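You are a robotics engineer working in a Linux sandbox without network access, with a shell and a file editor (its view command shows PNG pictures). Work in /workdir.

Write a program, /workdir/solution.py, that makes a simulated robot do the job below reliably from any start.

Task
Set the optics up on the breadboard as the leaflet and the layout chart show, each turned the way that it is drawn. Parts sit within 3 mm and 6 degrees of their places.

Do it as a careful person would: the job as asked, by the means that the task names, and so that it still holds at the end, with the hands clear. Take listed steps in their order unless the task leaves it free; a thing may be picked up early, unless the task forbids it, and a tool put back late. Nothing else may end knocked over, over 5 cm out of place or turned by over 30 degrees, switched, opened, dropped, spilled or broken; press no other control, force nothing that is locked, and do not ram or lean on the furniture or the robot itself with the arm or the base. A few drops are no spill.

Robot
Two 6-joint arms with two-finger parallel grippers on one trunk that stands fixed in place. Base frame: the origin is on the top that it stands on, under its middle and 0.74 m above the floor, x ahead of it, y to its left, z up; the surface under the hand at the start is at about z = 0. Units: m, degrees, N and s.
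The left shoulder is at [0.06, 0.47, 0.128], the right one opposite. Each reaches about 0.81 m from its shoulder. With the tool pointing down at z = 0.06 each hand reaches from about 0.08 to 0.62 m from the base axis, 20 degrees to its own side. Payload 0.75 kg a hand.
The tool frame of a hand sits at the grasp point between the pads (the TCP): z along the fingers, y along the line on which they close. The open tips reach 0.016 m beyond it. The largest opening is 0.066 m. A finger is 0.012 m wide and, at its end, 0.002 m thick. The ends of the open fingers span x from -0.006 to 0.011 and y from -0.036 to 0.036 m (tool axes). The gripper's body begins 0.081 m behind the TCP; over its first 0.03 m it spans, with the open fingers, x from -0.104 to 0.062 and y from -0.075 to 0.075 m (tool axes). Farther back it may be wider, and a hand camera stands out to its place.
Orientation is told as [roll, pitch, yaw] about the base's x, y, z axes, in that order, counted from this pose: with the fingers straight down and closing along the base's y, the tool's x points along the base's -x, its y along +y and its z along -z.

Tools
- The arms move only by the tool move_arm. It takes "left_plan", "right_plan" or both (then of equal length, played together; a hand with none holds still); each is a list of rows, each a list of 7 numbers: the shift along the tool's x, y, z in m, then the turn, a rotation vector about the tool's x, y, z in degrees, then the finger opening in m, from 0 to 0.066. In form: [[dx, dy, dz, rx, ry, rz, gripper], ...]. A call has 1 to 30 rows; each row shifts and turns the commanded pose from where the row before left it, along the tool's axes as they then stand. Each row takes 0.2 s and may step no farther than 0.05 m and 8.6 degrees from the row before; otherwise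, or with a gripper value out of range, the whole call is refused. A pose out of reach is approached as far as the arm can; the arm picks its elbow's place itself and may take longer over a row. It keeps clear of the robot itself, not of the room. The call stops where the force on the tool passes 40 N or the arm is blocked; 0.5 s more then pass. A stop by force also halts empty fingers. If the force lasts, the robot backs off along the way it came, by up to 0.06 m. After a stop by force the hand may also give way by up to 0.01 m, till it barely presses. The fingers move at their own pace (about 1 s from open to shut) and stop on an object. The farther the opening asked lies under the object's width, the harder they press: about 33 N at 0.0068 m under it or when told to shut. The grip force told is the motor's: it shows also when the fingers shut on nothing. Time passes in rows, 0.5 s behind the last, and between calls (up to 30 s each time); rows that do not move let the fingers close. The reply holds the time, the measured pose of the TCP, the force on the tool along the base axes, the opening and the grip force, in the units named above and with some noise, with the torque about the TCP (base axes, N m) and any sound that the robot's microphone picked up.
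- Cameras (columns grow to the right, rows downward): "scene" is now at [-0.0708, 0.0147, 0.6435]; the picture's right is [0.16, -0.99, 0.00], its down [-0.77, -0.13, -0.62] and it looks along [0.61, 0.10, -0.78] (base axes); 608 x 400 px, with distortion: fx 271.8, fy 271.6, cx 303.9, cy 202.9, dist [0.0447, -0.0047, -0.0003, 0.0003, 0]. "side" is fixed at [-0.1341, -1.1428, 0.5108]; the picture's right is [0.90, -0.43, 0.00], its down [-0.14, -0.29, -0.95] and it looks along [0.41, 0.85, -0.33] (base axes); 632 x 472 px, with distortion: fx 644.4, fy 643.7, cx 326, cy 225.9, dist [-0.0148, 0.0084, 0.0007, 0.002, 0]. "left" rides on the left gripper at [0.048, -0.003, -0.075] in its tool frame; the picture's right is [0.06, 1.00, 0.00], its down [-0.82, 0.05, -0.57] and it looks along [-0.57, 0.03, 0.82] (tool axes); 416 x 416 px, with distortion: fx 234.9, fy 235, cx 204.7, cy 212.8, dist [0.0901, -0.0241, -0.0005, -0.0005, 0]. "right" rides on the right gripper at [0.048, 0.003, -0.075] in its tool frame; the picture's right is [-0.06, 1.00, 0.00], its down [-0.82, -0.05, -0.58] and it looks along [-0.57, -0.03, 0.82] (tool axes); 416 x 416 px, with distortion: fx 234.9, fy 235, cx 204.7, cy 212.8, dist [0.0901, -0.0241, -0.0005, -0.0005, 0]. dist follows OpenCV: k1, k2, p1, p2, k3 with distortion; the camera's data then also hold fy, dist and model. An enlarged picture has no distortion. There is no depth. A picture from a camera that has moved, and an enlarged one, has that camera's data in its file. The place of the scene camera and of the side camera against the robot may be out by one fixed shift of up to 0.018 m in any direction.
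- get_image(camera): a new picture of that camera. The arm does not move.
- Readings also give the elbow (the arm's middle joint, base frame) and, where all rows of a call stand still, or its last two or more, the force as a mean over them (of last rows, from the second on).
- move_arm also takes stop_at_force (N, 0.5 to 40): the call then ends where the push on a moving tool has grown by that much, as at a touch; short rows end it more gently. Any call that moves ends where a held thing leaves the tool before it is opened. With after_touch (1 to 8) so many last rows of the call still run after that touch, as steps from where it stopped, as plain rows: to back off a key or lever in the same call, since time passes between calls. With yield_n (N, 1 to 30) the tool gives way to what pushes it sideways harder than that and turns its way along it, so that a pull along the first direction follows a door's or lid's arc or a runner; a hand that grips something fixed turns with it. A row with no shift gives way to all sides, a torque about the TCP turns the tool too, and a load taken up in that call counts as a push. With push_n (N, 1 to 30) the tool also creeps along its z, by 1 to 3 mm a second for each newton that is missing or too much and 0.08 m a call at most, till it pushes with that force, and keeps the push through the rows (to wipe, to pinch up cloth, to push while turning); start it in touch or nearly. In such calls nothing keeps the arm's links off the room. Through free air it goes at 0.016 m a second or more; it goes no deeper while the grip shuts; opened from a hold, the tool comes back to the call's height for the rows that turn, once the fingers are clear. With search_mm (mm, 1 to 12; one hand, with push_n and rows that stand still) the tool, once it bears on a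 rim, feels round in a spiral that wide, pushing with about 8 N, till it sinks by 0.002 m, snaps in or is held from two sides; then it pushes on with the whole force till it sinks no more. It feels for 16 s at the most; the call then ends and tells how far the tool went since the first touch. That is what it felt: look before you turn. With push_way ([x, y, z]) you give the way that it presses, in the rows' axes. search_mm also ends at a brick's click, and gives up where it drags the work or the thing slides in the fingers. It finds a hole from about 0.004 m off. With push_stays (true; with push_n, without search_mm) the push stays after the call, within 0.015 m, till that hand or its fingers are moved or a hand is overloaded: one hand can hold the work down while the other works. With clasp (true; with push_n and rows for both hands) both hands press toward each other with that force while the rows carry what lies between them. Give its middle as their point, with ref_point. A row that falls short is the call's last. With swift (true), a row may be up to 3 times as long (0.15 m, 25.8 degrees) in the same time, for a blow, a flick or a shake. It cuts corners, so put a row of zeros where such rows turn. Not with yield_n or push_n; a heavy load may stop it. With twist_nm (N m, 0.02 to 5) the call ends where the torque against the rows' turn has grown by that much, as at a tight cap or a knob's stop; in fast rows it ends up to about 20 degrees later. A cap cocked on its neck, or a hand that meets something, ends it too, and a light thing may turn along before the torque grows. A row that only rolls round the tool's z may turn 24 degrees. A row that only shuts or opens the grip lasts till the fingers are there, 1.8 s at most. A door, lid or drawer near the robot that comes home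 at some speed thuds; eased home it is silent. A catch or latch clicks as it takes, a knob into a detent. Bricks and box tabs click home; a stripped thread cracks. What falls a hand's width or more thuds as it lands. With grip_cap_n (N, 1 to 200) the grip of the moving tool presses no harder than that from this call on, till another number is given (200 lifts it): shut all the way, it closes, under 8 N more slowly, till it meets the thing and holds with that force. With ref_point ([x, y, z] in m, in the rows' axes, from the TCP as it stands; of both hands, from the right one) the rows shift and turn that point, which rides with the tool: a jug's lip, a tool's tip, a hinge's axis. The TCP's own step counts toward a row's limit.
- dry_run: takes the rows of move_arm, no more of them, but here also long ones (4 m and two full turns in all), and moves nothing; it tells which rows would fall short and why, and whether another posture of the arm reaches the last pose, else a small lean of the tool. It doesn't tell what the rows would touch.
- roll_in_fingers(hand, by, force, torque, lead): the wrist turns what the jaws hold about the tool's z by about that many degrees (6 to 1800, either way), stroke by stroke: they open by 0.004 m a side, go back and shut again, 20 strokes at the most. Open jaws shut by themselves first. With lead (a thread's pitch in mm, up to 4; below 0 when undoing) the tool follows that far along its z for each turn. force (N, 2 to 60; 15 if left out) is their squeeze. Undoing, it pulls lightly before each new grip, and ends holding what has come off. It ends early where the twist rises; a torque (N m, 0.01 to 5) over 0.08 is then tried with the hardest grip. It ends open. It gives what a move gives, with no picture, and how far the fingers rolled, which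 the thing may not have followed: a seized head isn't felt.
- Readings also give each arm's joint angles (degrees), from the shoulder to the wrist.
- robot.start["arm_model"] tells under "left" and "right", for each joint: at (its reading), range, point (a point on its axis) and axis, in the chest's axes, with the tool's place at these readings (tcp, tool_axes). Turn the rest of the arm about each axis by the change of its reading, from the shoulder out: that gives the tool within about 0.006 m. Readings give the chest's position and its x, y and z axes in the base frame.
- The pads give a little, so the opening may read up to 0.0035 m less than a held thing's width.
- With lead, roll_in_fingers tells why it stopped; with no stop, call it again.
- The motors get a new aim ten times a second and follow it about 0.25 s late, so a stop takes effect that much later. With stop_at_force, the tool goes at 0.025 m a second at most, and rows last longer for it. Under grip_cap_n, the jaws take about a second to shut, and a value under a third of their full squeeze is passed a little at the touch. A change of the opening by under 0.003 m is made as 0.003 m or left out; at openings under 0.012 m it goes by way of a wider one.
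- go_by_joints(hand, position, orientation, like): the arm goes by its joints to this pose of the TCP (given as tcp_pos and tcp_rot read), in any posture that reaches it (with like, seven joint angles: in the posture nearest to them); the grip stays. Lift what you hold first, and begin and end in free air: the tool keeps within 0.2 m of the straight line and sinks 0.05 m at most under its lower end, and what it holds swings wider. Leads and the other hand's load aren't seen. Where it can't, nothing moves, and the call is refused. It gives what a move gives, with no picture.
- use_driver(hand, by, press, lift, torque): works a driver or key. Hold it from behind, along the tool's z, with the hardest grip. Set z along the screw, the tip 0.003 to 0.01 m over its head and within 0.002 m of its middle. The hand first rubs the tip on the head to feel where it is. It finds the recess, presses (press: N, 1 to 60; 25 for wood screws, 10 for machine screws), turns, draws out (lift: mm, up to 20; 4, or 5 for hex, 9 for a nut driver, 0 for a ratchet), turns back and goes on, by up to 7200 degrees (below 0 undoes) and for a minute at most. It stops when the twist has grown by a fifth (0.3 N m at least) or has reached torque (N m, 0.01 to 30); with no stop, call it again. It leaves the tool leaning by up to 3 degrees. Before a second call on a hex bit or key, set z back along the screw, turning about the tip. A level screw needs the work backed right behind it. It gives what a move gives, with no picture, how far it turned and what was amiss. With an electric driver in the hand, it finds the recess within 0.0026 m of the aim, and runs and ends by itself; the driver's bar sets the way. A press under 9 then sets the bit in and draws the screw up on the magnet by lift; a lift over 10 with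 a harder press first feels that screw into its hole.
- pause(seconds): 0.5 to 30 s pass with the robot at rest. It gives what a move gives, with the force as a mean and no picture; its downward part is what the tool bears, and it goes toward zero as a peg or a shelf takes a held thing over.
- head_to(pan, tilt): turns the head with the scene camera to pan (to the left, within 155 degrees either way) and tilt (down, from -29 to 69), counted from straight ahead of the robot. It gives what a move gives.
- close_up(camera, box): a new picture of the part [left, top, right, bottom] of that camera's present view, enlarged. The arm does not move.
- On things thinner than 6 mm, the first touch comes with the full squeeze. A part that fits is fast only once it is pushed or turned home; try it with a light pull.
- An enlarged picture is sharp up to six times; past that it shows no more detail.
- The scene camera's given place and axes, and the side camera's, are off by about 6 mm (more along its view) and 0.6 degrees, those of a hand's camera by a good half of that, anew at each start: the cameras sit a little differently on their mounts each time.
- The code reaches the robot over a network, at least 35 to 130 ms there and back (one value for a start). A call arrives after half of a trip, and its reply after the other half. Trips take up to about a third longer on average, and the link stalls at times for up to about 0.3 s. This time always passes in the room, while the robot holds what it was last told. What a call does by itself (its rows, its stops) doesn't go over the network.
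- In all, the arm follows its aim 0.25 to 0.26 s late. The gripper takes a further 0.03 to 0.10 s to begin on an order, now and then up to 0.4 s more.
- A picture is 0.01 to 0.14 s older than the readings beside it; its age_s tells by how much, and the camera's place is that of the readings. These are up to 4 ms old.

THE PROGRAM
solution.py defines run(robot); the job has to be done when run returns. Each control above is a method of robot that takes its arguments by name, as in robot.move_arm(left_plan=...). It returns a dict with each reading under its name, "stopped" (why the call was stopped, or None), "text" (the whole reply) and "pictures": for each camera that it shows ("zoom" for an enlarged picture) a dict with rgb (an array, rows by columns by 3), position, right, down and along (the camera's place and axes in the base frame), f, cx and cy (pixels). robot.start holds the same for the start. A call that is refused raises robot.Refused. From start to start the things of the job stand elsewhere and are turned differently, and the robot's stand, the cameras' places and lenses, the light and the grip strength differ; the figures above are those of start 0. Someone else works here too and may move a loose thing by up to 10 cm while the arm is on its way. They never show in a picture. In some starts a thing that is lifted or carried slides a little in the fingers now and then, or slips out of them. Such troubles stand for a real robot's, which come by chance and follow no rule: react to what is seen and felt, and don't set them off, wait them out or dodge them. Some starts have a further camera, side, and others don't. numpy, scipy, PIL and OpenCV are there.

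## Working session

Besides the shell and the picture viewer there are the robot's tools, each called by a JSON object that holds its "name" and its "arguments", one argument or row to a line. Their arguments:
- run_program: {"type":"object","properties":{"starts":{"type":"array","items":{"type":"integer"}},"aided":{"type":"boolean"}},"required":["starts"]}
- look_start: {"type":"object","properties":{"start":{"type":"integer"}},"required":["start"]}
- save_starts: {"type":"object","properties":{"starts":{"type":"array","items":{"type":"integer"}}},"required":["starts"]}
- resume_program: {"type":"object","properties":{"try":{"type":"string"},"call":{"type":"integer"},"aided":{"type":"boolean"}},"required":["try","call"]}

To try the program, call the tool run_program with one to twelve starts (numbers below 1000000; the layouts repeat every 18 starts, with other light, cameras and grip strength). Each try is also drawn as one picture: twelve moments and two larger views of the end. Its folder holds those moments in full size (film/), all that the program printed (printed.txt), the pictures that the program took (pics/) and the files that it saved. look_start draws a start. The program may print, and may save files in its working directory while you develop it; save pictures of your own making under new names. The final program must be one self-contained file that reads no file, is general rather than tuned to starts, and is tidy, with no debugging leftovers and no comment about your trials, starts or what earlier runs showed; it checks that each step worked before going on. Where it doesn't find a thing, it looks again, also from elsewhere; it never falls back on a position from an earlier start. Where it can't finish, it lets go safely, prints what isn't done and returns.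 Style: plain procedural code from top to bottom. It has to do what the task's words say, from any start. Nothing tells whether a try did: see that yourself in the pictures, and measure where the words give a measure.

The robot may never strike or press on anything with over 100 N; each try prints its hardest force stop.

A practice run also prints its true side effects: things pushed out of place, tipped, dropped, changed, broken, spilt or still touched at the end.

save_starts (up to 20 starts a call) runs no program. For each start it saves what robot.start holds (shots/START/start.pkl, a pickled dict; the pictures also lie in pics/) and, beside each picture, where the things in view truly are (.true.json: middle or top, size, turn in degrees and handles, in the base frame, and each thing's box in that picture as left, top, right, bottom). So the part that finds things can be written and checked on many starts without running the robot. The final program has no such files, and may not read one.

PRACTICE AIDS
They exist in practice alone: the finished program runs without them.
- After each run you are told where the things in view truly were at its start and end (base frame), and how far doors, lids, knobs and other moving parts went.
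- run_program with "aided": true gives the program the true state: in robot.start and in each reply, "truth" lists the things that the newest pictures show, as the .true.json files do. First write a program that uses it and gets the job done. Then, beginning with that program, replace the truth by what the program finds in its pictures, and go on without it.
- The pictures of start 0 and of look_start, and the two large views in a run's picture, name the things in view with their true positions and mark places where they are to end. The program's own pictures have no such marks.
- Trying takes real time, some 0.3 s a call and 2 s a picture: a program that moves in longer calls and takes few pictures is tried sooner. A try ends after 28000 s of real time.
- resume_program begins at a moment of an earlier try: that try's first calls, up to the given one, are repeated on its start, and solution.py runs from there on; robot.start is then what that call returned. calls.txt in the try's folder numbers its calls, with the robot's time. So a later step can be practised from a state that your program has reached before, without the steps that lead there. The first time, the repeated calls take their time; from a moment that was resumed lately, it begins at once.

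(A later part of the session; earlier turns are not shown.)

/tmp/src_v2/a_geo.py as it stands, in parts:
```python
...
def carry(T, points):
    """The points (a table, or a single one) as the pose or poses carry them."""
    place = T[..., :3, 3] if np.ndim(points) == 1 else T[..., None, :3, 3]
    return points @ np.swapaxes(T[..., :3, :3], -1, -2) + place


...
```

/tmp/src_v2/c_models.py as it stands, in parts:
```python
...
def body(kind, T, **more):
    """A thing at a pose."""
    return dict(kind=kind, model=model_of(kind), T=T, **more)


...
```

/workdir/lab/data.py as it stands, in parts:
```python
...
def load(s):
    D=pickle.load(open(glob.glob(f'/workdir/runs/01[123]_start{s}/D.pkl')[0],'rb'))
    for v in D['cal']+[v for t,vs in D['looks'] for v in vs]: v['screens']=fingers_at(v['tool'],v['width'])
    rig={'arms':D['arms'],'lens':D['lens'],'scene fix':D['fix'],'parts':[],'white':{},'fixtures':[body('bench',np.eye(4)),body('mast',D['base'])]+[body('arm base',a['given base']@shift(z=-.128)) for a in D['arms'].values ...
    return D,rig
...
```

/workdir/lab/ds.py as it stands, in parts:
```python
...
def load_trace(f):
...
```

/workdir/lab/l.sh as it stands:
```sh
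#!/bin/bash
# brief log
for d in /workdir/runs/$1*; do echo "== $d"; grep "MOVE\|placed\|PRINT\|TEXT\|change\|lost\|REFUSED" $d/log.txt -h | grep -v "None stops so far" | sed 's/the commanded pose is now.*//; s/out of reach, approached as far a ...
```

```bash
cd /workdir; lab/l.sh 024_start12 | tail -30; grep -n "look\|exam\|MOVE\|PRINT" runs/024_start12/log.txt | tail -32 | cut -c1-200
```

```text
[262 293s] TEXT move_arm stopped in row 5 (right hand): the held thing left the tool; 
[262 293s] PRINT Setback: the right arm stopped in row 5 (right hand): the held thing left the tool; 
[263 294s] PRINT Setback: the isolator has slipped out of the fingers.
[299 326s] isolator right 7.2/2 w26 44>45 to [-103.5 -191.3 35.7] up0.00 => [ -0.7 1. -1.6 -0. -1.1 180. ]
[331 351s] isolator right 3.3/1 w26 45>45 to [100. 100. 69.6]
[334 353s] PRINT Setback: the isolator has moved.
[342 357s] fibre collimator right 4.1/2 w34 15>15 to [-55. 75. 20.] => [-0.3 -0.3 0.2 0. -0. -0.1]
[381 378s] change lens 0.051
[381 379s] fibre collimator left 2.0/1 w34 0>0 to [100. 170. 20.] => [-0.4 -0.4 -0.1 0.2 0.3 -0.2]
[426 399s] change lens 0.052
[426 401s] isolator left 3.3/1 w26 45>45 to [100. 100. 69.6]
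[435 406s] PRINT Setback: the isolator has moved.
[442 411s] isolator right 3.3/1 w26 46>45 to [100. 100. 69.6]
[445 413s] PRINT Setback: the isolator has moved.
[450 418s] isolator left 3.4/1 w26 45>45 to [100. 100. 69.6]
[458 422s] PRINT Setback: the isolator has moved.
[465 427s] isolator right 3.3/1 w26 45>45 to [100. 100. 69.6]
[468 429s] PRINT Setback: the isolator has moved.
[473 437s] isolator right 4.9/2 w26 45>45 to [-220. -50. 0.] => [ 0.2 2. -0.4 0. 0.1 0.6]
[504 454s] isolator left 2.0/1 w26 0>0 to [100. 100. 69.6]
[507 457s] PRINT Setback: the isolator has moved.
[512 464s] isolator left 2.0/1 w26 0>0 to [100. 100. 69.6]
[519 468s] PRINT Setback: the isolator has moved.
[525 473s] isolator left 2.5/1 w26 0>0 to [100. 100. 69.6]
[533 480s] PRINT Setback: the isolator has moved.
[540 521s] isolator right 6.7/2 w26 15>47 to [-212. 45.4 8.1] up0.71
[547 528s] PRINT Setback: the isolator has moved.
[553 573s] isolator right 6.6/2 w26 0>45 to [-228. -54.6 8.1] up0.71
[556 580s] PRINT Setback: the isolator has moved.
[558 581s] PRINT Not done: isolator at (100, 100) mm; lens at (0, -100) mm; photodiode at (52, -100) mm; mirror at (100, -170) mm; mirror at (-55, -17
184:[445 413s] look isolator share 0.66 score 138
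185:[445 413s] PRINT Setback: the isolator has moved.
187:[450 418s] MOVE isolator left cost 3.4/1 w26 tilt 45>45 from [-104.3 -193.6   35.7] up-0.00 to [100.  100.   69.6] up1.00
188:[454 421s] look isolator share 0.67 score 149
190:[458 422s] look isolator share 0.66 score 137
191:[458 422s] PRINT Setback: the isolator has moved.
193:[465 427s] MOVE isolator right cost 3.3/1 w26 tilt 45>45 from [-103.9 -192.8   36.3] up-0.00 to [100.  100.   69.6] up1.00
194:[468 429s] look isolator share 0.69 score 154
195:[468 429s] PRINT Setback: the isolator has moved.
197:[473 437s] MOVE isolator right cost 4.9/2 w26 tilt 45>45 from [-104.5 -193.4   35.6] up-0.00 to [-220.  -50.    0.] up1.00
198:[476 439s] look isolator share 0.64 score 130
200:[480 440s] look isolator share 0.61 score 101
212:[499 450s] look isolator share 0.66 score 189
215:[504 454s] MOVE isolator left cost 2.0/1 w26 tilt 0>0 from [-221.9  -50.8   -0.4] up1.00 to [100.  100.   69.6] up1.00
216:[507 457s] look isolator share 0.49 score 117
217:[507 457s] PRINT Setback: the isolator has moved.
219:[512 464s] MOVE isolator left cost 2.0/1 w26 tilt 0>0 from [-222.4  -50.8    0. ] up1.00 to [100.  100.   69.6] up1.00
220:[515 467s] look isolator share 0.49 score 118
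222:[519 468s] look isolator share 0.51 score 110
223:[519 468s] PRINT Setback: the isolator has moved.
225:[525 473s] MOVE isolator left cost 2.5/1 w26 tilt 0>0 from [-222.7  -50.7    0. ] up1.00 to [100.  100.   69.6] up1.00
226:[529 476s] look isolator share 0.48 score 65
228:[533 480s] look isolator share 0.58 score 40
229:[533 480s] PRINT Setback: the isolator has moved.
231:[540 521s] MOVE isolator right cost 6.7/2 w26 tilt 15>47 from [-212.   -43.8   13.3] up-0.01 to [-212.    45.4    8.1] up0.71
232:[543 526s] look isolator share 0.84 score 184
234:[547 528s] look isolator share 0.84 score 182
235:[547 528s] PRINT Setback: the isolator has moved.
237:[553 573s] MOVE isolator right cost 6.6/2 w26 tilt 0>45 from [-210.7  -44.    12.9] up-0.01 to [-228.   -54.6    8.1] up0.71
238:[556 580s] look isolator share 0.67 score 81
239:[556 580s] PRINT Setback: the isolator has moved.
240:[558 581s] PRINT Not done: isolator at (100, 100) mm; lens at (0, -100) mm; photodiode at (52, -100) mm; mirror at (100, -170) mm; mirror at (-55, -170) mm; quarter-wave plate at (-55, 75) mm; fil
```

```bash
cd /workdir; lab/l.sh 024_start1/ | tail -40; grep -n "filter" runs/024_start1/log.txt | cut -c1-200 | head -70
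```

```text
== /workdir/runs/024_start1/film
== /workdir/runs/024_start1/film.png
== /workdir/runs/024_start1/log.txt
== /workdir/runs/024_start1/pics
== /workdir/runs/024_start1/printed.txt
== /workdir/runs/024_start1/raw.pkl
== /workdir/runs/024_start1/snap1009.pkl
== /workdir/runs/024_start1/snap1108.pkl
== /workdir/runs/024_start1/snap1227.pkl
== /workdir/runs/024_start1/snap1351.pkl
== /workdir/runs/024_start1/snap1442.pkl
== /workdir/runs/024_start1/snap151.pkl
== /workdir/runs/024_start1/snap1531.pkl
== /workdir/runs/024_start1/snap1629.pkl
== /workdir/runs/024_start1/snap1721.pkl
== /workdir/runs/024_start1/snap1819.pkl
== /workdir/runs/024_start1/snap182.pkl
== /workdir/runs/024_start1/snap1911.pkl
== /workdir/runs/024_start1/snap2000.pkl
== /workdir/runs/024_start1/snap2089.pkl
== /workdir/runs/024_start1/snap2178.pkl
== /workdir/runs/024_start1/snap223.pkl
== /workdir/runs/024_start1/snap272.pkl
== /workdir/runs/024_start1/snap304.pkl
== /workdir/runs/024_start1/snap348.pkl
== /workdir/runs/024_start1/snap391.pkl
== /workdir/runs/024_start1/snap433.pkl
== /workdir/runs/024_start1/snap495.pkl
== /workdir/runs/024_start1/snap536.pkl
== /workdir/runs/024_start1/snap596.pkl
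== /workdir/runs/024_start1/snap640.pkl
== /workdir/runs/024_start1/snap685.pkl
== /workdir/runs/024_start1/snap769.pkl
== /workdir/runs/024_start1/snap816.pkl
== /workdir/runs/024_start1/snap824.pkl
== /workdir/runs/024_start1/snap868.pkl
== /workdir/runs/024_start1/snap876.pkl
== /workdir/runs/024_start1/snap915.pkl
== /workdir/runs/024_start1/snap920.pkl
== /workdir/runs/024_start1/solution.py
4:[92 78s] exam filter share 0.69 score 129 [-194.5 -303.    18.2    1.     1.   170.2]
447:[775 664s] MOVE filter right cost 2.9/1 w16 tilt 15>15 from [-194.5 -303.     0.2] up1.00 to [-55.  125.   64.8] up1.00
448:[778 666s] look filter share 0.86 score 152
450:[782 667s] look filter share 0.87 score 144
454:[788 670s] grip filter share 0.80 score 94 [-0.  -0.2  0.1  0.1 -0.  -0.1] [ 0.  -0.2  0.3 -0.2 -0.1 -0.2] 2
455:[788 670s] CARRY filter right cost 2.2/1 w15 tilt 15>15 from [-195.1 -302.9    0.2] up1.00 to [-55.  125.   64.8] up1.00
458:[792 674s] grip filter share 0.66 score 37 [-0.   0.1  0.1 -0.  -0.  -0. ] [ 0.  -0.1  0.1 -0.2 -0.  -0.1] 0
462:[796 676s] grip filter share 0.65 score 35 [ 0. -0.  0.  0.  0. -0.] [-0.1 -0.1  0.1 -0.2  0.1 -0.1] 1
478:[816 685s] look filter share 0.65 score 102
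481:[821 688s] MOVE filter left cost 2.0/1 w36 tilt 0>0 from [-52.7 130.2  67.2] up1.00 to [-55.  125.   64.8] up1.00
482:[824 695s] look filter share 0.46 score 43
483:[824 695s] PRINT Setback: the filter has moved.
512:[873 720s] MOVE filter left cost 2.4/1 w36 tilt 14>0 from [-42.8 108.1  13.2] up0.97 to [-220.   40.    0.] up1.00
513:[876 723s] look filter share 0.55 score 19
514:[876 723s] PRINT Setback: the filter has moved.
543:[920 782s] PRINT Setback: there is no way to move the filter.
545:[946 804s] exam filter share 0.12 score -14 [-54.7 117.3  21.9   2.    1.   56.5]
546:[952 811s] exam filter share 0.14 score -53 [-60.1 124.6  37.    2.    1.   56.5]
547:[970 822s] exam filter share 0.18 score -49 [-75.8  93.4  30.1   2.    1.   56.9]
548:[1004 847s] exam filter share 0.13 score -47 [-22.4 146.2  29.    2.    1.   33.1]
550:[1035 864s] exam filter share 0.09 score -47 [-54.4 119.6  24.3   2.    1.   57.1]
551:[1041 871s] exam filter share 0.24 score -79 [-35.7 103.7  25.5   2.    1.   57.1]
552:[1059 881s] exam filter share 0.06 score -33 [-45.6 121.7  25.8   2.    1.   36.5]
553:[1093 901s] exam filter share 0.04 score -51 [-51.3 115.1  28.8   2.    1.   35.9]
562:[1137 932s] exam filter share 0.11 score -81 [-45.6 113.1  22.9   2.    1.   58.9]
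563:[1143 940s] exam filter share 0.12 score -68 [-51.5 120.9  22.7   2.    1.   58.9]
564:[1161 950s] exam filter share 0.09 score -78 [-58.8 135.7  28.6   2.    1.   41.4]
565:[1195 974s] exam filter share 0.17 score -80 [-45.9 118.8  20.9   2.    1.   55.1]
584:[1255 1017s] exam filter share 0.10 score -94 [-45.1 109.8  20.2   2.    1.   55.7]
585:[1261 1022s] exam filter share 0.23 score -110 [-37.3 106.2  35.5   2.    1.   55.7]
586:[1279 1033s] exam filter share 0.13 score -17 [-48.4 117.9  26.8   2.    1.   41.3]
587:[1313 1058s] exam filter share 0.08 score -79 [-46.7 114.3  23.2   2.    1.   52.5]
613:[1379 1093s] exam filter share 0.11 score -83 [-46.3 122.4  20.4   2.    1.   60.1]
614:[1385 1099s] exam filter share 0.20 score -110 [-36.8 102.8  34.3   2.    0.9  60.1]
615:[1403 1112s] exam filter share 0.05 score -30 [-61.8 119.9  21.9   2.    1.   37.5]
616:[1437 1138s] exam filter share 0.13 score -80 [-46.7 120.2  21.4   2.    1.   54.8]
617:[1442 1141s] PRINT Setback: no filter is in sight.
619:[1468 1155s] exam filter share 0.14 score -103 [-46.3 119.   29.2   2.    1.   57.2]
620:[1474 1160s] exam filter share 0.24 score -79 [-35.9 102.8  24.6   2.    1.   57.2]
621:[1492 1170s] exam filter share 0.13 score -17 [-44.3 124.7  26.3   2.    1.   42.1]
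622:[1526 1192s] exam filter share 0.09 score -28 [-54.  124.4  21.    2.    1.   61.7]
623:[1531 1194s] PRINT Setback: no filter is in sight.
625:[1557 1210s] exam filter share 0.10 score -81 [-47.1 112.6  20.9   2.    1.   55. ]
626:[1566 1216s] exam filter share 0.20 score -107 [-36.4 102.5  24.6   3.    1.   55. ]
627:[1587 1227s] exam filter share 0.11 score -80 [-57.4 111.9  20.4   3.    1.   48.3]
628:[1624 1252s] exam filter share 0.09 score -72 [-31.8 121.8  35.4   3.    0.9  54.5]
629:[1629 1254s] PRINT Setback: no filter is in sight.
631:[1655 1267s] exam filter share 0.11 score -64 [-52.4 120.7  28.4   2.    1.   57.8]
632:[1664 1274s] exam filter share 0.20 score -135 [-36.4 104.8  32.5   3.    1.   57.8]
633:[1682 1284s] exam filter share 0.17 score -31 [-46.4 114.8  23.9   2.    1.   44.8]
634:[1716 1306s] exam filter share 0.10 score -54 [-51.7 118.8  21.5   2.    1.   32.6]
635:[1721 1308s] PRINT Setback: no filter is in sight.
637:[1747 1323s] exam filter share 0.10 score -84 [-45.9 111.9  20.5   2.    1.   61.5]
638:[1756 1331s] exam filter share 0.18 score -106 [-36.3 103.6  25.2   3.    1.   61.5]
639:[1774 1341s] exam filter share 0.19 score -45 [-59.  113.8  33.5   2.    1.   50. ]
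640:[1780 1345s] exam filter share 0.17 score -41 [-55.9  94.3  37.4   2.    1.   30.5]
641:[1814 1367s] exam filter share 0.13 score -80 [-48.8 121.5  21.5   2.    1.   32.9]
642:[1819 1370s] PRINT Setback: no filter is in sight.
644:[1845 1382s] exam filter share 0.10 score -48 [-54.4 119.4  21.    2.    1.   64.9]
645:[1854 1390s] exam filter share 0.19 score -134 [-36.8 105.2  32.3   3.    1.   64.9]
646:[1872 1401s] exam filter share 0.03 score -79 [-71.7 111.9  27.5   2.    0.7  50.5]
647:[1906 1424s] exam filter share 0.16 score -60 [-49.7 121.4  27.3   2.    1.   33.6]
648:[1911 1426s] PRINT Setback: no filter is in sight.
650:[1937 1443s] exam filter share 0.13 score -29 [-47.2 118.   20.9   2.    1.   59.8]
651:[1943 1452s] exam filter share 0.24 score -81 [-37.7 104.   27.1   2.    1.   59.8]
652:[1961 1466s] exam filter share 0.19 score -24 [-47.9 115.8  23.8   2.    1.   44.8]
653:[1995 1490s] exam filter share 0.08 score -43 [-53.9 118.4  21.3   2.    1.   56.2]
654:[2000 1493s] PRINT Setback: no filter is in sight.
656:[2026 1506s] exam filter share 0.12 score -20 [-47.3 116.   24.5   2.    1.   56.9]
657:[2032 1512s] exam filter share 0.20 score -86 [-37.5 105.7  30.8   2.    1.   56.9]grep: /workdir/runs/024_start1/calls.txt/log.txt: Not a directory
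grep: /workdir/runs/024_start1/dbg/log.txt: No such file or directory
grep: /workdir/runs/024_start1/film/log.txt: No such file or directory
grep: /workdir/runs/024_start1/film.png/log.txt: Not a directory
grep: /workdir/runs/024_start1/log.txt/log.txt: Not a directory
grep: /workdir/runs/024_start1/pics/log.txt: No such file or directory
grep: /workdir/runs/024_start1/printed.txt/log.txt: Not a directory
grep: /workdir/runs/024_start1/raw.pkl/log.txt: Not a directory
grep: /workdir/runs/024_start1/snap1009.pkl/log.txt: Not a directory
grep: /workdir/runs/024_start1/snap1108.pkl/log.txt: Not a directory
grep: /workdir/runs/024_start1/snap1227.pkl/log.txt: Not a directory
grep: /workdir/runs/024_start1/snap1351.pkl/log.txt: Not a directory
grep: /workdir/runs/024_start1/snap1442.pkl/log.txt: Not a directory
grep: /workdir/runs/024_start1/snap151.pkl/log.txt: Not a directory
grep: /workdir/runs/024_start1/snap1531.pkl/log.txt: Not a directory
grep: /workdir/runs/024_start1/snap1629.pkl/log.txt: Not a directory
grep: /workdir/runs/024_start1/snap1721.pkl/log.txt: Not a directory
grep: /workdir/runs/024_start1/snap1819.pkl/log.txt: Not a directory
grep: /workdir/runs/024_start1/snap182.pkl/log.txt: Not a directory
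grep: /workdir/runs/024_start1/snap1911.pkl/log.txt: Not a directory
grep: /workdir/runs/024_start1/snap2000.pkl/log.txt: Not a directory
grep: /workdir/runs/024_start1/snap2089.pkl/log.txt: Not a directory
grep: /workdir/runs/024_start1/snap2178.pkl/log.txt: Not a directory
grep: /workdir/runs/024_start1/snap223.pkl/log.txt: Not a directory
grep: /workdir/runs/024_start1/snap272.pkl/log.txt: Not a directory
grep: /workdir/runs/024_start1/snap304.pkl/log.txt: Not a directory
grep: /workdir/runs/024_start1/snap348.pkl/log.txt: Not a directory
grep: /workdir/runs/024_start1/snap391.pkl/log.txt: Not a directory
grep: /workdir/runs/024_start1/snap433.pkl/log.txt: Not a directory
grep: /workdir/runs/024_start1/snap495.pkl/log.txt: Not a directory
grep: /workdir/runs/024_start1/snap536.pkl/log.txt: Not a directory
grep: /workdir/runs/024_start1/snap596.pkl/log.txt: Not a directory
grep: /workdir/runs/024_start1/snap640.pkl/log.txt: Not a directory
grep: /workdir/runs/024_start1/snap685.pkl/log.txt: Not a directory
grep: /workdir/runs/024_start1/snap769.pkl/log.txt: Not a directory
grep: /workdir/runs/024_start1/snap816.pkl/log.txt: Not a directory
grep: /workdir/runs/024_start1/snap824.pkl/log.txt: Not a directory
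grep: /workdir/runs/024_start1/snap868.pkl/log.txt: Not a directory
grep: /workdir/runs/024_start1/snap876.pkl/log.txt: Not a directory
grep: /workdir/runs/024_start1/snap915.pkl/log.txt: Not a directory
grep: /workdir/runs/024_start1/snap920.pkl/log.txt: Not a directory
grep: /workdir/runs/024_start1/solution.py/log.txt: Not a directory
```

```bash
cd /workdir; sed -n 447,484p runs/024_start1/log.txt | cut -c1-200; cat lab/m.py; python lab/m.py 024_start1 3 500 0792 0796 0816 0824 0873 0876; cp /tmp/m.png /tmp/m1.png; python lab/m.py 024_start12 3 450 0326 0334 0445 0507 0519 0547
```

```text
[775 664s] MOVE filter right cost 2.9/1 w16 tilt 15>15 from [-194.5 -303.     0.2] up1.00 to [-55.  125.   64.8] up1.00
[778 666s] look filter share 0.86 score 152
[780 667s] glide [-0.6 -0.2 -0.3 -0.1  0.1  0. ]
[782 667s] look filter share 0.87 score 144
[783 668s] glide [ 0.  -0.5 -1.  -0.1  0.2  0.2]
[783 668s] settled [ 0.  -0.5 -1.  -0.1  0.2  0.2]
[784 668s] shut -0.0012
[788 670s] grip filter share 0.80 score 94 [-0.  -0.2  0.1  0.1 -0.  -0.1] [ 0.  -0.2  0.3 -0.2 -0.1 -0.2] 2
[788 670s] CARRY filter right cost 2.2/1 w15 tilt 15>15 from [-195.1 -302.9    0.2] up1.00 to [-55.  125.   64.8] up1.00
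[791 674s] bench bench share 0.66 score 0 [0.3 0.8 0.7 0.  0.  0. ]
[792 674s] afar 0.48 [-0.1 -0.1 -0.1]
[792 674s] grip filter share 0.66 score 37 [-0.   0.1  0.1 -0.  -0.  -0. ] [ 0.  -0.1  0.1 -0.2 -0.  -0.1] 0
[793 675s] glide [ 0.5  1.1 -6.  -0.2  0.4 -0. ]
[795 676s] bench bench share 0.67 score 0 [-0.2  0.5  0.4  0.   0.   0. ]
[796 676s] afar 0.48 [-0.1 -0.  -0. ]
[796 676s] grip filter share 0.65 score 35 [ 0. -0.  0.  0.  0. -0.] [-0.1 -0.1  0.1 -0.2  0.1 -0.1] 1
[796 676s] sink 3.0 2.0 [-0.45, -0.21] 0
[797 677s] sink 4.8 1.6 [0.26, -0.32] 0
[798 677s] sink 4.8 1.6 [0.25, 0.33] 0
[799 678s] sink 2.3 1.6 [0.34, 0.22] 0
[800 678s] sink 1.9 1.2 [0.28, 0.08] 0
[801 679s] sink -1.5 1.1 [0.28, -0.02] 4
[802 679s] sink -1.7 1.1 [0.27, 0.01] 5
[803 679s] sink -1.9 1.1 [0.27, 0.02] 7
[804 680s] sink -1.9 1.1 [0.27, 0.02] 8
[805 680s] sink -2.0 1.1 [0.26, 0.05] 10
[806 681s] sink -2.3 1.1 [0.25, 0.08] 11
[807 681s] sink -2.7 0.9 [0.22, 0.06] 12
[808 681s] sink -2.8 0.9 [0.21, 0.09] 14
[809 682s] sink -2.9 0.9 [0.21, 0.09] 15
[810 682s] sink -3.1 0.9 [0.21, 0.09] 17
[816 685s] look filter share 0.65 score 102
[816 685s] placed [  5.2  -2.3   2.4   0.   -0.  179.7]
[816 685s] SNAP
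[821 688s] MOVE filter left cost 2.0/1 w36 tilt 0>0 from [-52.7 130.2  67.2] up1.00 to [-55.  125.   64.8] up1.00
[824 695s] look filter share 0.46 score 43
[824 695s] PRINT Setback: the filter has moved.
[824 695s] SNAP
import sys,glob,cv2,numpy as np
# m.py run cols size names...
run,cols,size=sys.argv[1],int(sys.argv[2]),int(sys.argv[3]);imgs=[]
d=glob.glob(f'/workdir/runs/{run}*')[0]
for n in sys.argv[4:]:
    for f in sorted(glob.glob(f'{d}/dbg/{n.zfill(4) if n.isdigit() else n}*.jpg')):
        J=cv2.imread(f);h,w=J.shape[:2]
        for part in ([J] if w<1.6*h else [J[:,:h],J[:400,h+104:h+504]]):
            i=cv2.resize(part,(size,size),interpolation=cv2.INTER_AREA);cv2.putText(i,f.split('/')[-1][:-4],(3,12),0,.45,(0,255,255),1);imgs.append(i)
imgs+=[0*imgs[0]]*(-len(imgs)%cols)
cv2.imwrite('/tmp/m.png',np.vstack([np.hstack(imgs[i:i+cols]) for i in range(0,len(imgs),cols)]))Traceback (most recent call last):
  File "/workdir/lab/m.py", line 10, in <module>
    imgs+=[0*imgs[0]]*(-len(imgs)%cols)
             ~~~~^^^
IndexError: list index out of range
```

View /tmp/m1.png

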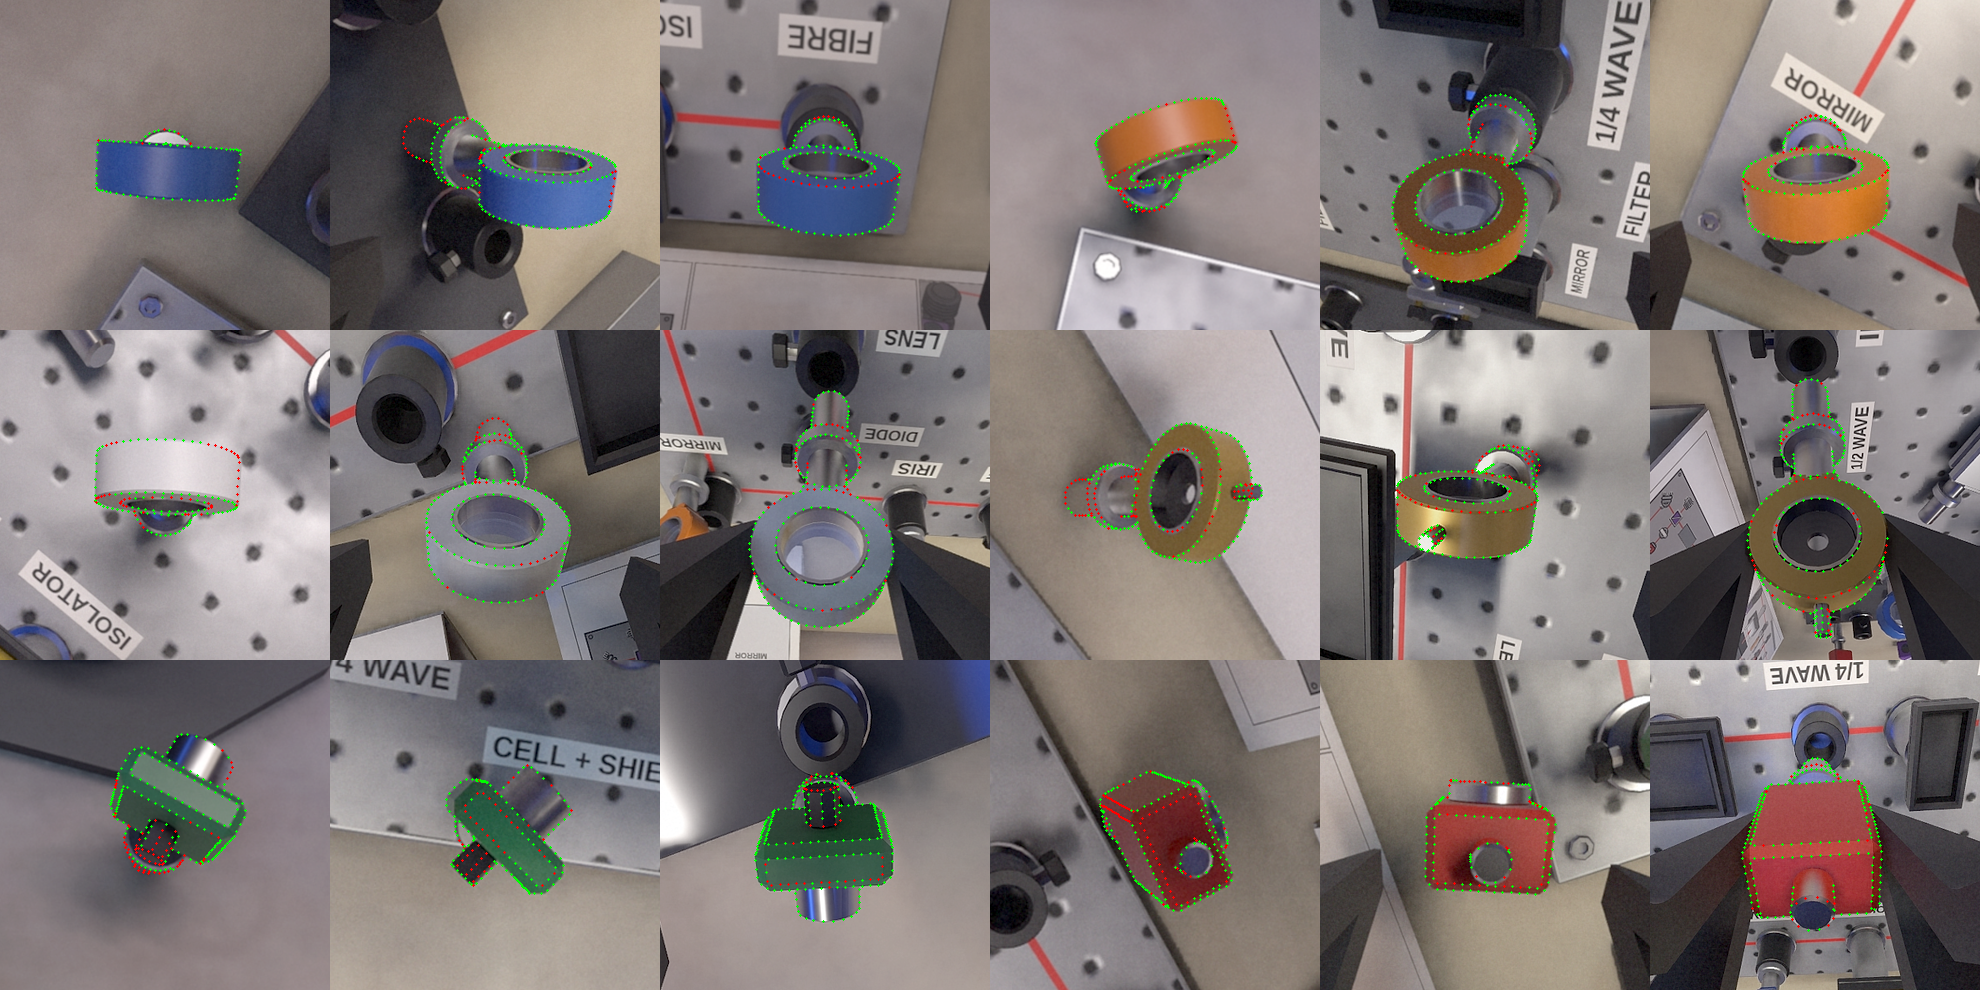

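View /tmp/m.png

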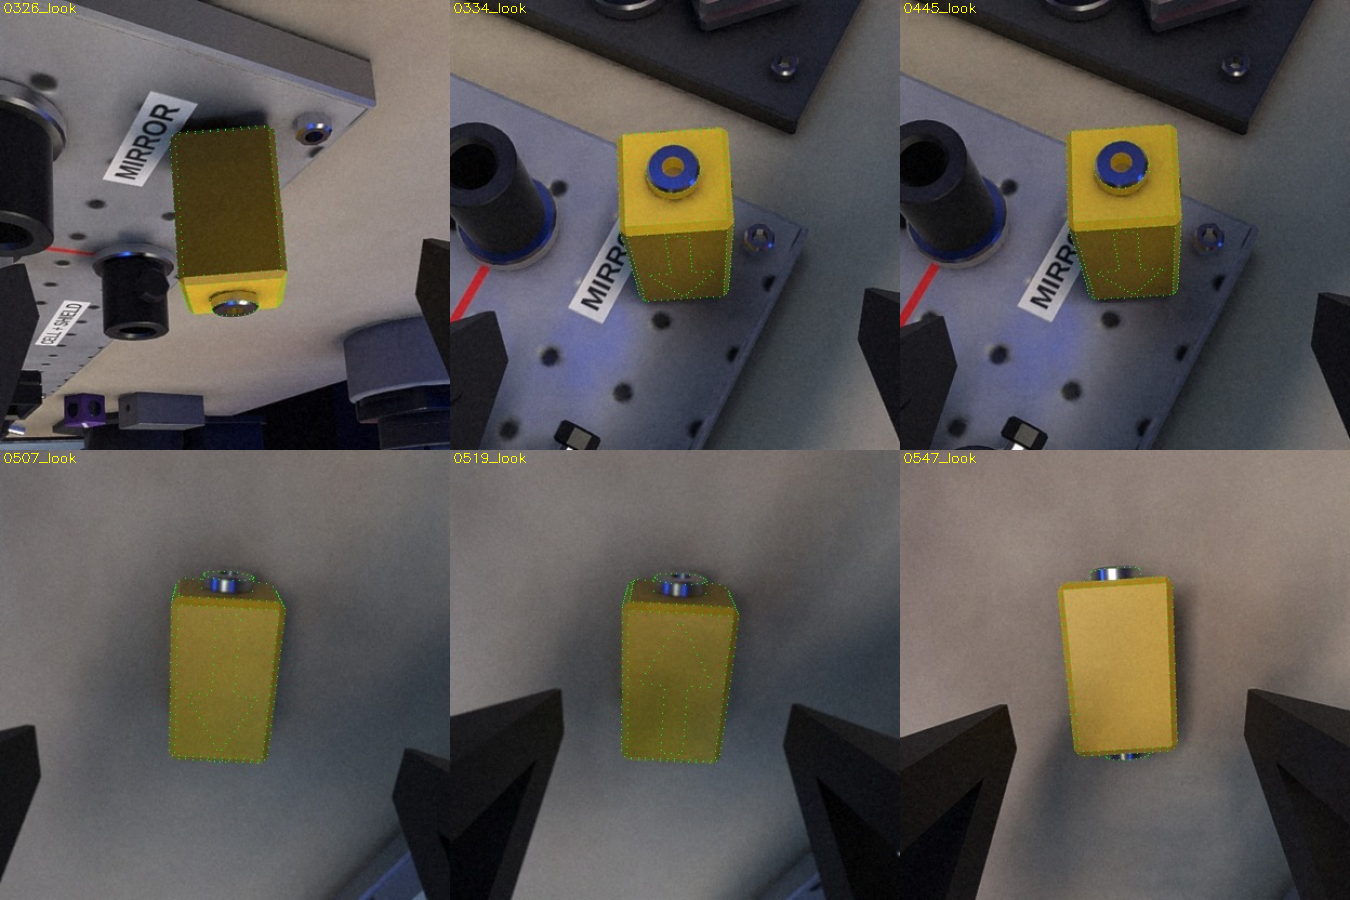

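```bash
cd /workdir; sed -i "s#d=glob.glob(f'/workdir/runs/{run}\*')\[0\]#d=sorted(glob.glob(f'/workdir/runs/{run}*'),key=len)[0]#" lab/m.py; sed -i 's#for d in /workdir/runs/$1\*;#for d in $(ls -d /workdir/runs/$1 2>/dev/null || ls -d /workdir/runs/$1*);#' lab/l.sh; python lab/m.py 024_start1 3 500 0796_g 0816 0824 0873 0876
```

```text
(no output)
```

View /tmp/m.png

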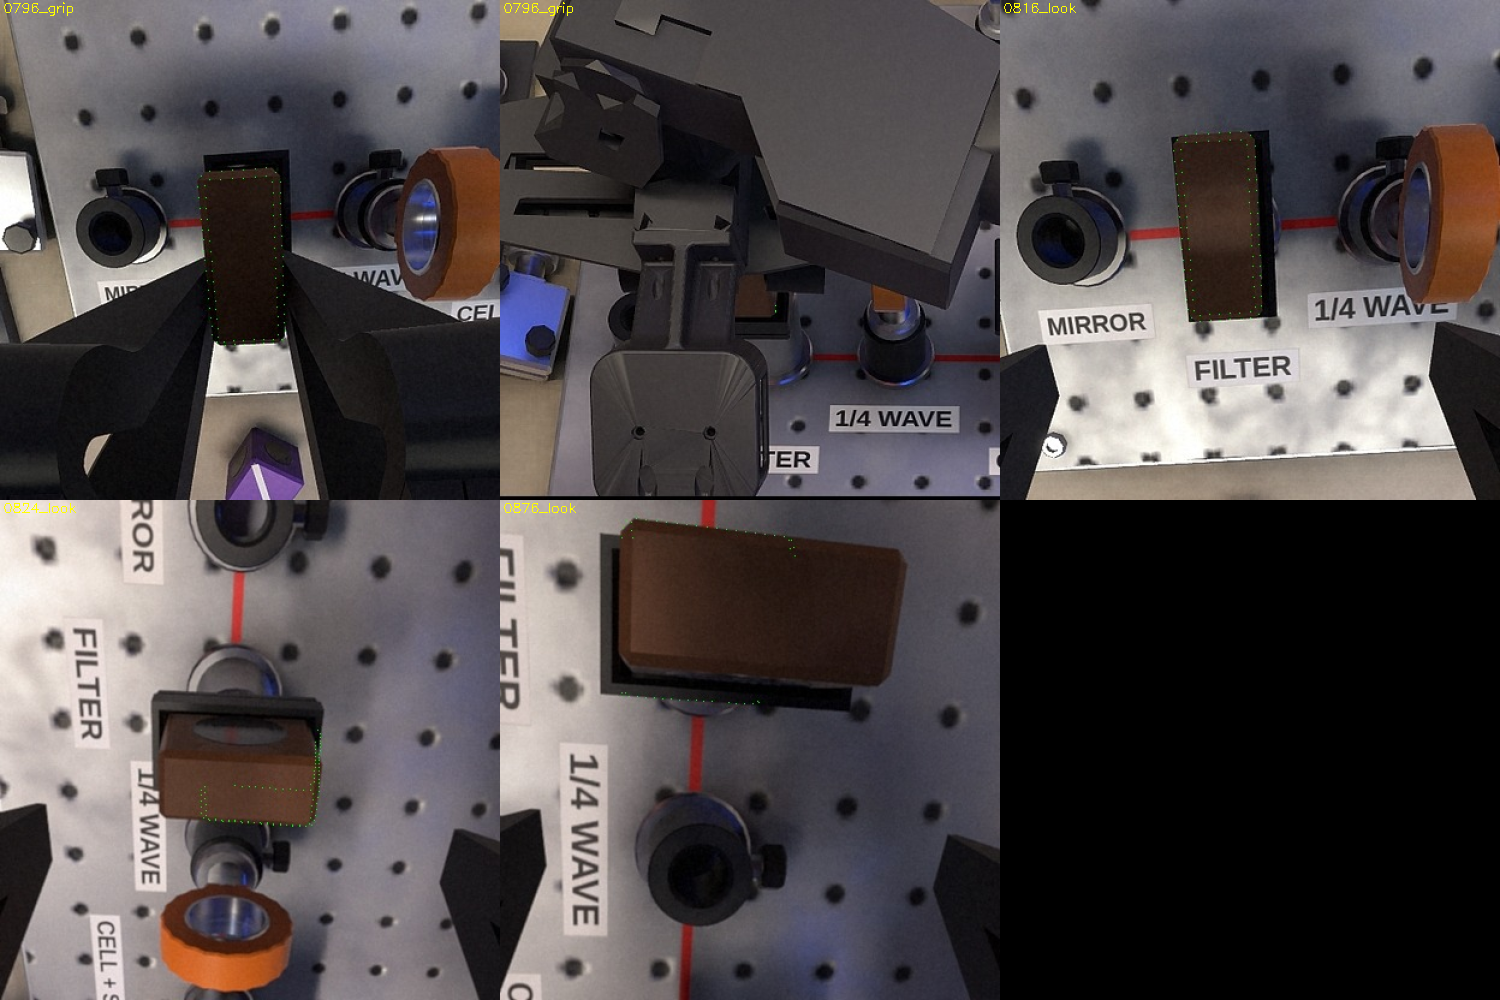

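```bash
cd /workdir/lab; cat ds.py; sed -n 808,818p ../runs/024_start1/calls.txt | cut -c1-250; cat > /tmp/t.py <<'E'
import sys; sys.path.insert(0,'/workdir/lab')
from ds import *
for n in ('0816_look','0824_look'):
    d=load_trace(f'/workdir/runs/024_start1/dbg/{n}.pkl')
    v=d['views'][0]
    b=fit(body('bench',np.eye(4)),[v],[d['thing']],np.geomspace(30,2,12))
    p=np.array([-.055,.125,.07])
    print(n,b['share'],(carry(b['T'],p)-p)*1e3,mm(gap(np.eye(4),b['T'])),np.degrees(v['q']))
E
export OMP_NUM_THREADS=1 OPENBLAS_NUM_THREADS=1; python /tmp/t.py
```

```text
from data import *
from j_act import *
import os,harness
@lru_cache(None)
def picmap(d):
    calls=[int(l.split()[0]) for l in open(d+'/calls.txt') if 'close_up' in l or 'get_image' in l]
    pics=sorted((f for f in glob.glob(d+'/pics/*.png') if not os.path.basename(f).startswith('000_')),key=lambda f:int(os.path.basename(f).split('_')[0]))
    return dict(zip(calls,pics))
def load_trace(f):
    d=os.path.dirname(os.path.dirname(f)); n=int(os.path.basename(f)[:4])
    D=harness.fat(pickle.load(open(f,'rb')))
    if 'views' in D:
        for v in D['views']: v['rgb']=cv2.imdecode(v['png'],1)
        D['view']=D['views'][0];return D
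    while n not in picmap(d): n-=1
    D['view']['rgb']=cv2.imread(picmap(d)[n])[...,::-1].copy()
    return D
def rig_of(d):
    return harness.fat(pickle.load(open(sorted(glob.glob(d+'/snap*.pkl'),key=lambda f:int(f.split('snap')[-1][:-4]))[-1],'rb')))
def truth(s,rig):
    out={}
    for f in glob.glob(f'/workdir/shots/{s%18}/pics/*.true.json'):
        for t in json.load(open(f))['things']:
            if t['name'] in NAMES: out[tuple(t['centre'])]=(NAMES[t['name']],carry(rig['fixtures'][1]['T'],np.array(t['centre'])))
    return list(out.values())
def pic_view(f,rig):
    j=json.load(open(f[:-3]+'json'));j['rgb']=cv2.imread(f)[...,::-1].copy()
    v=view_of(j);return dict(v,camera='scene',T=rig['scene fix']@v['T'])
def first_map(d,rig):
    P=picmap(d);calls=sorted(P);fs=[]
    for c in calls[4:]:
        if fs and c!=last+1: break
        fs.append(P[c]);last=c
    return from_above([pic_view(f,rig) for f in fs],(-0.45,-0.8),(0.5,0.8),1600)
808 1070.7 s move_arm
809 1071.7 s move_arm
810 1072.7 s move_arm
811 1073.4 s move_arm
812 1074.6 s move_arm
813 1076.4 s move_arm
814 1077.6 s move_arm
815 1078.7 s pause
816 1078.8 s close_up
817 1084.5 s move_arm
818 1085.3 s go_by_jointsTraceback (most recent call last):
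  File "/tmp/t.py", line 8, in <module>
    print(n,b['share'],(carry(b['T'],p)-p)*1e3,mm(gap(np.eye(4),b['T'])),np.degrees(v['q']))
                                               ^^
NameError: name 'mm' is not defined. Did you mean: 'MM'?
```

```bash
cd /workdir/lab; echo "from harness import mm" >> ds.py; export OMP_NUM_THREADS=1 OPENBLAS_NUM_THREADS=1; python /tmp/t.py; cat > /tmp/t2.py <<'E'
import sys; sys.path.insert(0,'/workdir/lab')
from ds import *
f=open('/workdir/runs/024_start1/raw.pkl','rb')
while True:
    try: c,hand,before,aims,q,pace,held=pickle.load(f)
    except EOFError: break
    if 793<=c<=818: print(c,hand,np.degrees(aims[-1]).round(2).tolist(),np.degrees(q-aims[-1]).round(2).tolist(),held)
E
python /tmp/t2.py
```

```text
0816_look 0.5728004191954054 [0.9 5.8 2.6] [ 2.4  5.9  3.6 -0.1 -0.8  0.2] [  73.4   55.9   16.2  -11.7  100.  -112.5]
0824_look 0.5440943909573519 [-0.1 -0.5  1.8] [ 0.1  0.6  0.1  0.8 -0.1  0. ] [-58.   22.   73.4   1.3  85.6  34.6]
793 right [72.28, 49.71, 34.49, -12.27, 86.4, -109.94] [0.36, 1.29, 0.45, -0.23, -0.15, -0.05] filter
797 right [72.28, 49.71, 34.49, -12.58, 86.26, -109.94] [0.16, 1.05, 0.62, 0.13, 0.22, 0.04] filter
798 right [72.28, 50.05, 34.49, -12.4, 86.04, -109.94] [0.18, 0.9, 0.29, -0.07, 0.04, 0.01] filter
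799 right [72.28, 50.39, 34.49, -12.23, 86.27, -109.94] [0.04, 0.53, 0.75, 0.02, -0.45, -0.02] filter
800 right [72.28, 50.39, 34.49, -11.99, 86.42, -109.94] [0.01, 0.56, 0.74, -0.06, -0.46, -0.05] filter
801 right [72.28, 50.73, 34.49, -11.79, 86.48, -109.94] [-0.0, 0.71, 0.42, -0.22, -0.17, -0.12] filter
802 right [72.28, 50.73, 34.49, -11.6, 86.46, -109.94] [-0.0, 0.75, 0.38, -0.42, -0.16, -0.12] filter
803 right [72.28, 50.73, 34.49, -11.4, 86.47, -109.94] [-0.16, 0.76, 0.3, -0.17, -0.14, -0.1] filter
804 right [72.28, 50.73, 34.49, -11.22, 86.48, -109.94] [-0.16, 0.76, 0.3, -0.36, -0.15, -0.1] filter
805 right [72.28, 50.73, 34.49, -11.03, 86.49, -109.94] [-0.28, 0.88, 0.03, -0.22, -0.01, -0.15] filter
806 right [72.28, 50.73, 34.49, -10.85, 86.53, -109.94] [-0.28, 0.92, 0.02, -0.41, -0.07, -0.15] filter
807 right [72.28, 50.73, 34.49, -10.67, 86.58, -109.94] [-0.39, 0.91, 0.05, -0.27, -0.14, -0.15] filter
808 right [72.28, 50.73, 34.49, -10.52, 86.62, -109.94] [-0.38, 0.95, -0.01, -0.43, -0.17, -0.15] filter
809 right [72.28, 50.73, 34.49, -10.37, 86.68, -109.94] [-0.38, 0.95, 0.02, -0.57, -0.25, -0.15] filter
810 right [72.28, 50.73, 34.49, -10.22, 86.75, -109.94] [-0.38, 0.94, 0.07, -0.72, -0.35, -0.14] filter
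811 right [71.89, 50.35, 33.93, -11.04, 86.33, -110.08] [-0.04, 1.35, 0.43, 0.07, 0.02, 0.02] filter
812 right [71.89, 50.35, 33.93, -11.04, 86.33, -110.08] [-0.07, 1.25, 0.85, 0.14, -0.19, -0.04] None
813 right [73.43, 57.55, 10.06, -11.83, 103.03, -113.24] [-0.27, -0.46, 4.11, 0.36, -1.45, 0.58] None
814 right [73.43, 57.55, 10.06, -11.83, 103.03, -113.24] [-0.19, 0.37, 2.36, 0.13, -1.63, 0.2] None
817 right [-9.7, -21.31, 97.2, -0.1, 103.14, -9.11] [-0.06, 0.71, -0.06, 0.25, 0.04, -0.52] None
```

```bash
cd /workdir; lab/l.sh 024_start2 | cut -c1-140; grep -c exam runs/024_start2/log.txt
```

```text
== /workdir/runs/024_start2
[311 429s] iris right 2.4/1 w37 30>30 to [100. -40. 20.] => [ 0.7 -1.2 1.4 0.4 -0. 178.9]
[464 578s] iris left 2.1/1 w37 15>15 to [100. -40. 20.] => [ 3.5 3.2 3. 0.6 -0. -178.7]
[595 683s] iris right 2.4/1 w37 30>30 to [100. -40. 20.] => [ 0.4 -0.6 1.3 0.4 0.1 -178.4]
[727 826s] mirror left 8.5/2 w16 30>31 to [ 15.9 539.4 17.9] up0.00
[737 830s] TEXT move_arm stopped in row 2 (left hand): the held thing left the tool; 
[737 830s] PRINT Setback: the left arm stopped in row 2 (left hand): the held thing left the tool; 
[738 830s] PRINT Setback: the mirror has slipped out of the fingers.
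[839 987s] mirror left 8.7/2 w16 31>31 to [ 15.9 539.4 17.9] up0.00 => [-2.8 0.4 -0.6 0.1 -0. -0.4]
[951 1096s] half-wave plate left 6.1/1 w37 36>47 to [100. 30. 20.]
[960 1100s] TEXT move_arm stopped in row 2 (left hand): the force on the tool passed its limit at 49 N (the readings are from after the stop
[960 1100s] PRINT Setback: the left arm stopped in row 2 (left hand): the force on the tool passed its limit at 49 N (the readings are from 
[1121 1271s] isolator right 4.0/2 w26 0>0 to [-200. -50. 0.] => [ 0. -1.2 0.1 0. -0.1 0. ]
[1228 1370s] isolator left 2.0/1 w26 0>0 to [100. 100. 69.6] => [ 0.1 0.7 1.1 0. 0.1 -0.3]
[1351 1479s] fibre collimator left 2.7/1 w34 30>30 to [100. 170. 20.] => [-0.1 -0.2 0.8 0. -0.1 -0.1]
[1584 1704s] half-wave plate left 7.5/2 w37 35>47 to [-55. 75. 20.]
[1593 1708s] TEXT move_arm stopped in row 2 (left hand): the force on the tool passed its limit at 46 N (the readings are from after the sto
[1593 1708s] PRINT Setback: the left arm stopped in row 2 (left hand): the force on the tool passed its limit at 46 N (the readings are from
[1704 1811s] half-wave plate left 10.8/2 w37 37>47 to [-55. 75. 20.]
[1713 1814s] TEXT move_arm stopped in row 2 (left hand): the force on the tool passed its limit at 47 N (the readings are from after the sto
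[1713 1814s] PRINT Setback: the left arm stopped in row 2 (left hand): the force on the tool passed its limit at 47 N (the readings are from
[1803 1894s] half-wave plate left 11.4/2 w12 12>12 to [-219.9 -84.4 5.7] up0.21 => [ -3.1 9.4 4.3 29.5 -0.2 -90.7]
[1931 2032s] half-wave plate right 7.0/2 w37 7>5 to [ -50. -429.5 12.8] up-0.09 => [ 0.8 -0.5 -1. -0.1 0. 0.6]
[2055 2153s] half-wave plate right 3.9/1 w37 50>45 to [100. 30. 20.] => [ 0.2 -1. 0.5 -0.1 -0.1 1.6]
[2188 2255s] lens left 2.4/1 w37 30>30 to [ 0. -100. 20.] => [ 0.1 -0.5 1.4 -0. -0.2 -0.6]
[2339 2368s] photodiode left 3.1/1 w30 30>30 to [ 52. -100. 20.]
[2353 2373s] TEXT move_arm stopped in row 5 (left hand): the held thing left the tool; 
[2353 2373s] PRINT Setback: the left arm stopped in row 5 (left hand): the held thing left the tool; 
[2354 2373s] PRINT Setback: the photodiode has slipped out of the fingers.
[2457 2463s] photodiode left 3.1/1 w30 30>30 to [ 52. -100. 20.] => [ 0. 0.9 1. 0.1 -0.1 -0.2]
[2576 2576s] quarter-wave plate right 2.0/1 w37 0>0 to [ -88. -340. 15.2] => [0.4 0.1 0.5 0. 0. 0.7]
[2690 2689s] mirror left 5.8/2 w16 46>45 to [-112. -100. 20.] => [-0.9 0.5 1.1 0.1 0.2 0.3]
[2829 2817s] mirror right 2.1/1 w38 0>0 to [ 100. -170. 20.] => [ 0.1 -0.5 0.9 0.1 0.1 0.1]
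[2956 2930s] mirror left 7.9/2 w40 23>38 to [-279.4 135.9 17.9] up0.00 => [-0.9 -0.2 1.3 -0.2 -0.1 -0.4]
[3078 3039s] mirror left 3.8/1 w16 45>45 to [ -55. -170. 20.]
[3088 3044s] TEXT move_arm stopped in row 2 (left hand): the force on the tool passed its limit at 44 N (the readings are from after the sto
[3088 3044s] PRINT Setback: the left arm stopped in row 2 (left hand): the force on the tool passed its limit at 44 N (the readings are from
[3194 3140s] mirror left 5.3/1 w28 46>45 to [ -55. -170. 20.] => [-0.6 -0. 1.1 0. 0.1 0. ]
[3334 3252s] quarter-wave plate right 2.4/1 w37 30>30 to [-55. 75. 20.] => [ -0.9 -0.6 0.7 0. -0. -179. ]
[3421 3301s] PRINT WATCHDOG
114
```

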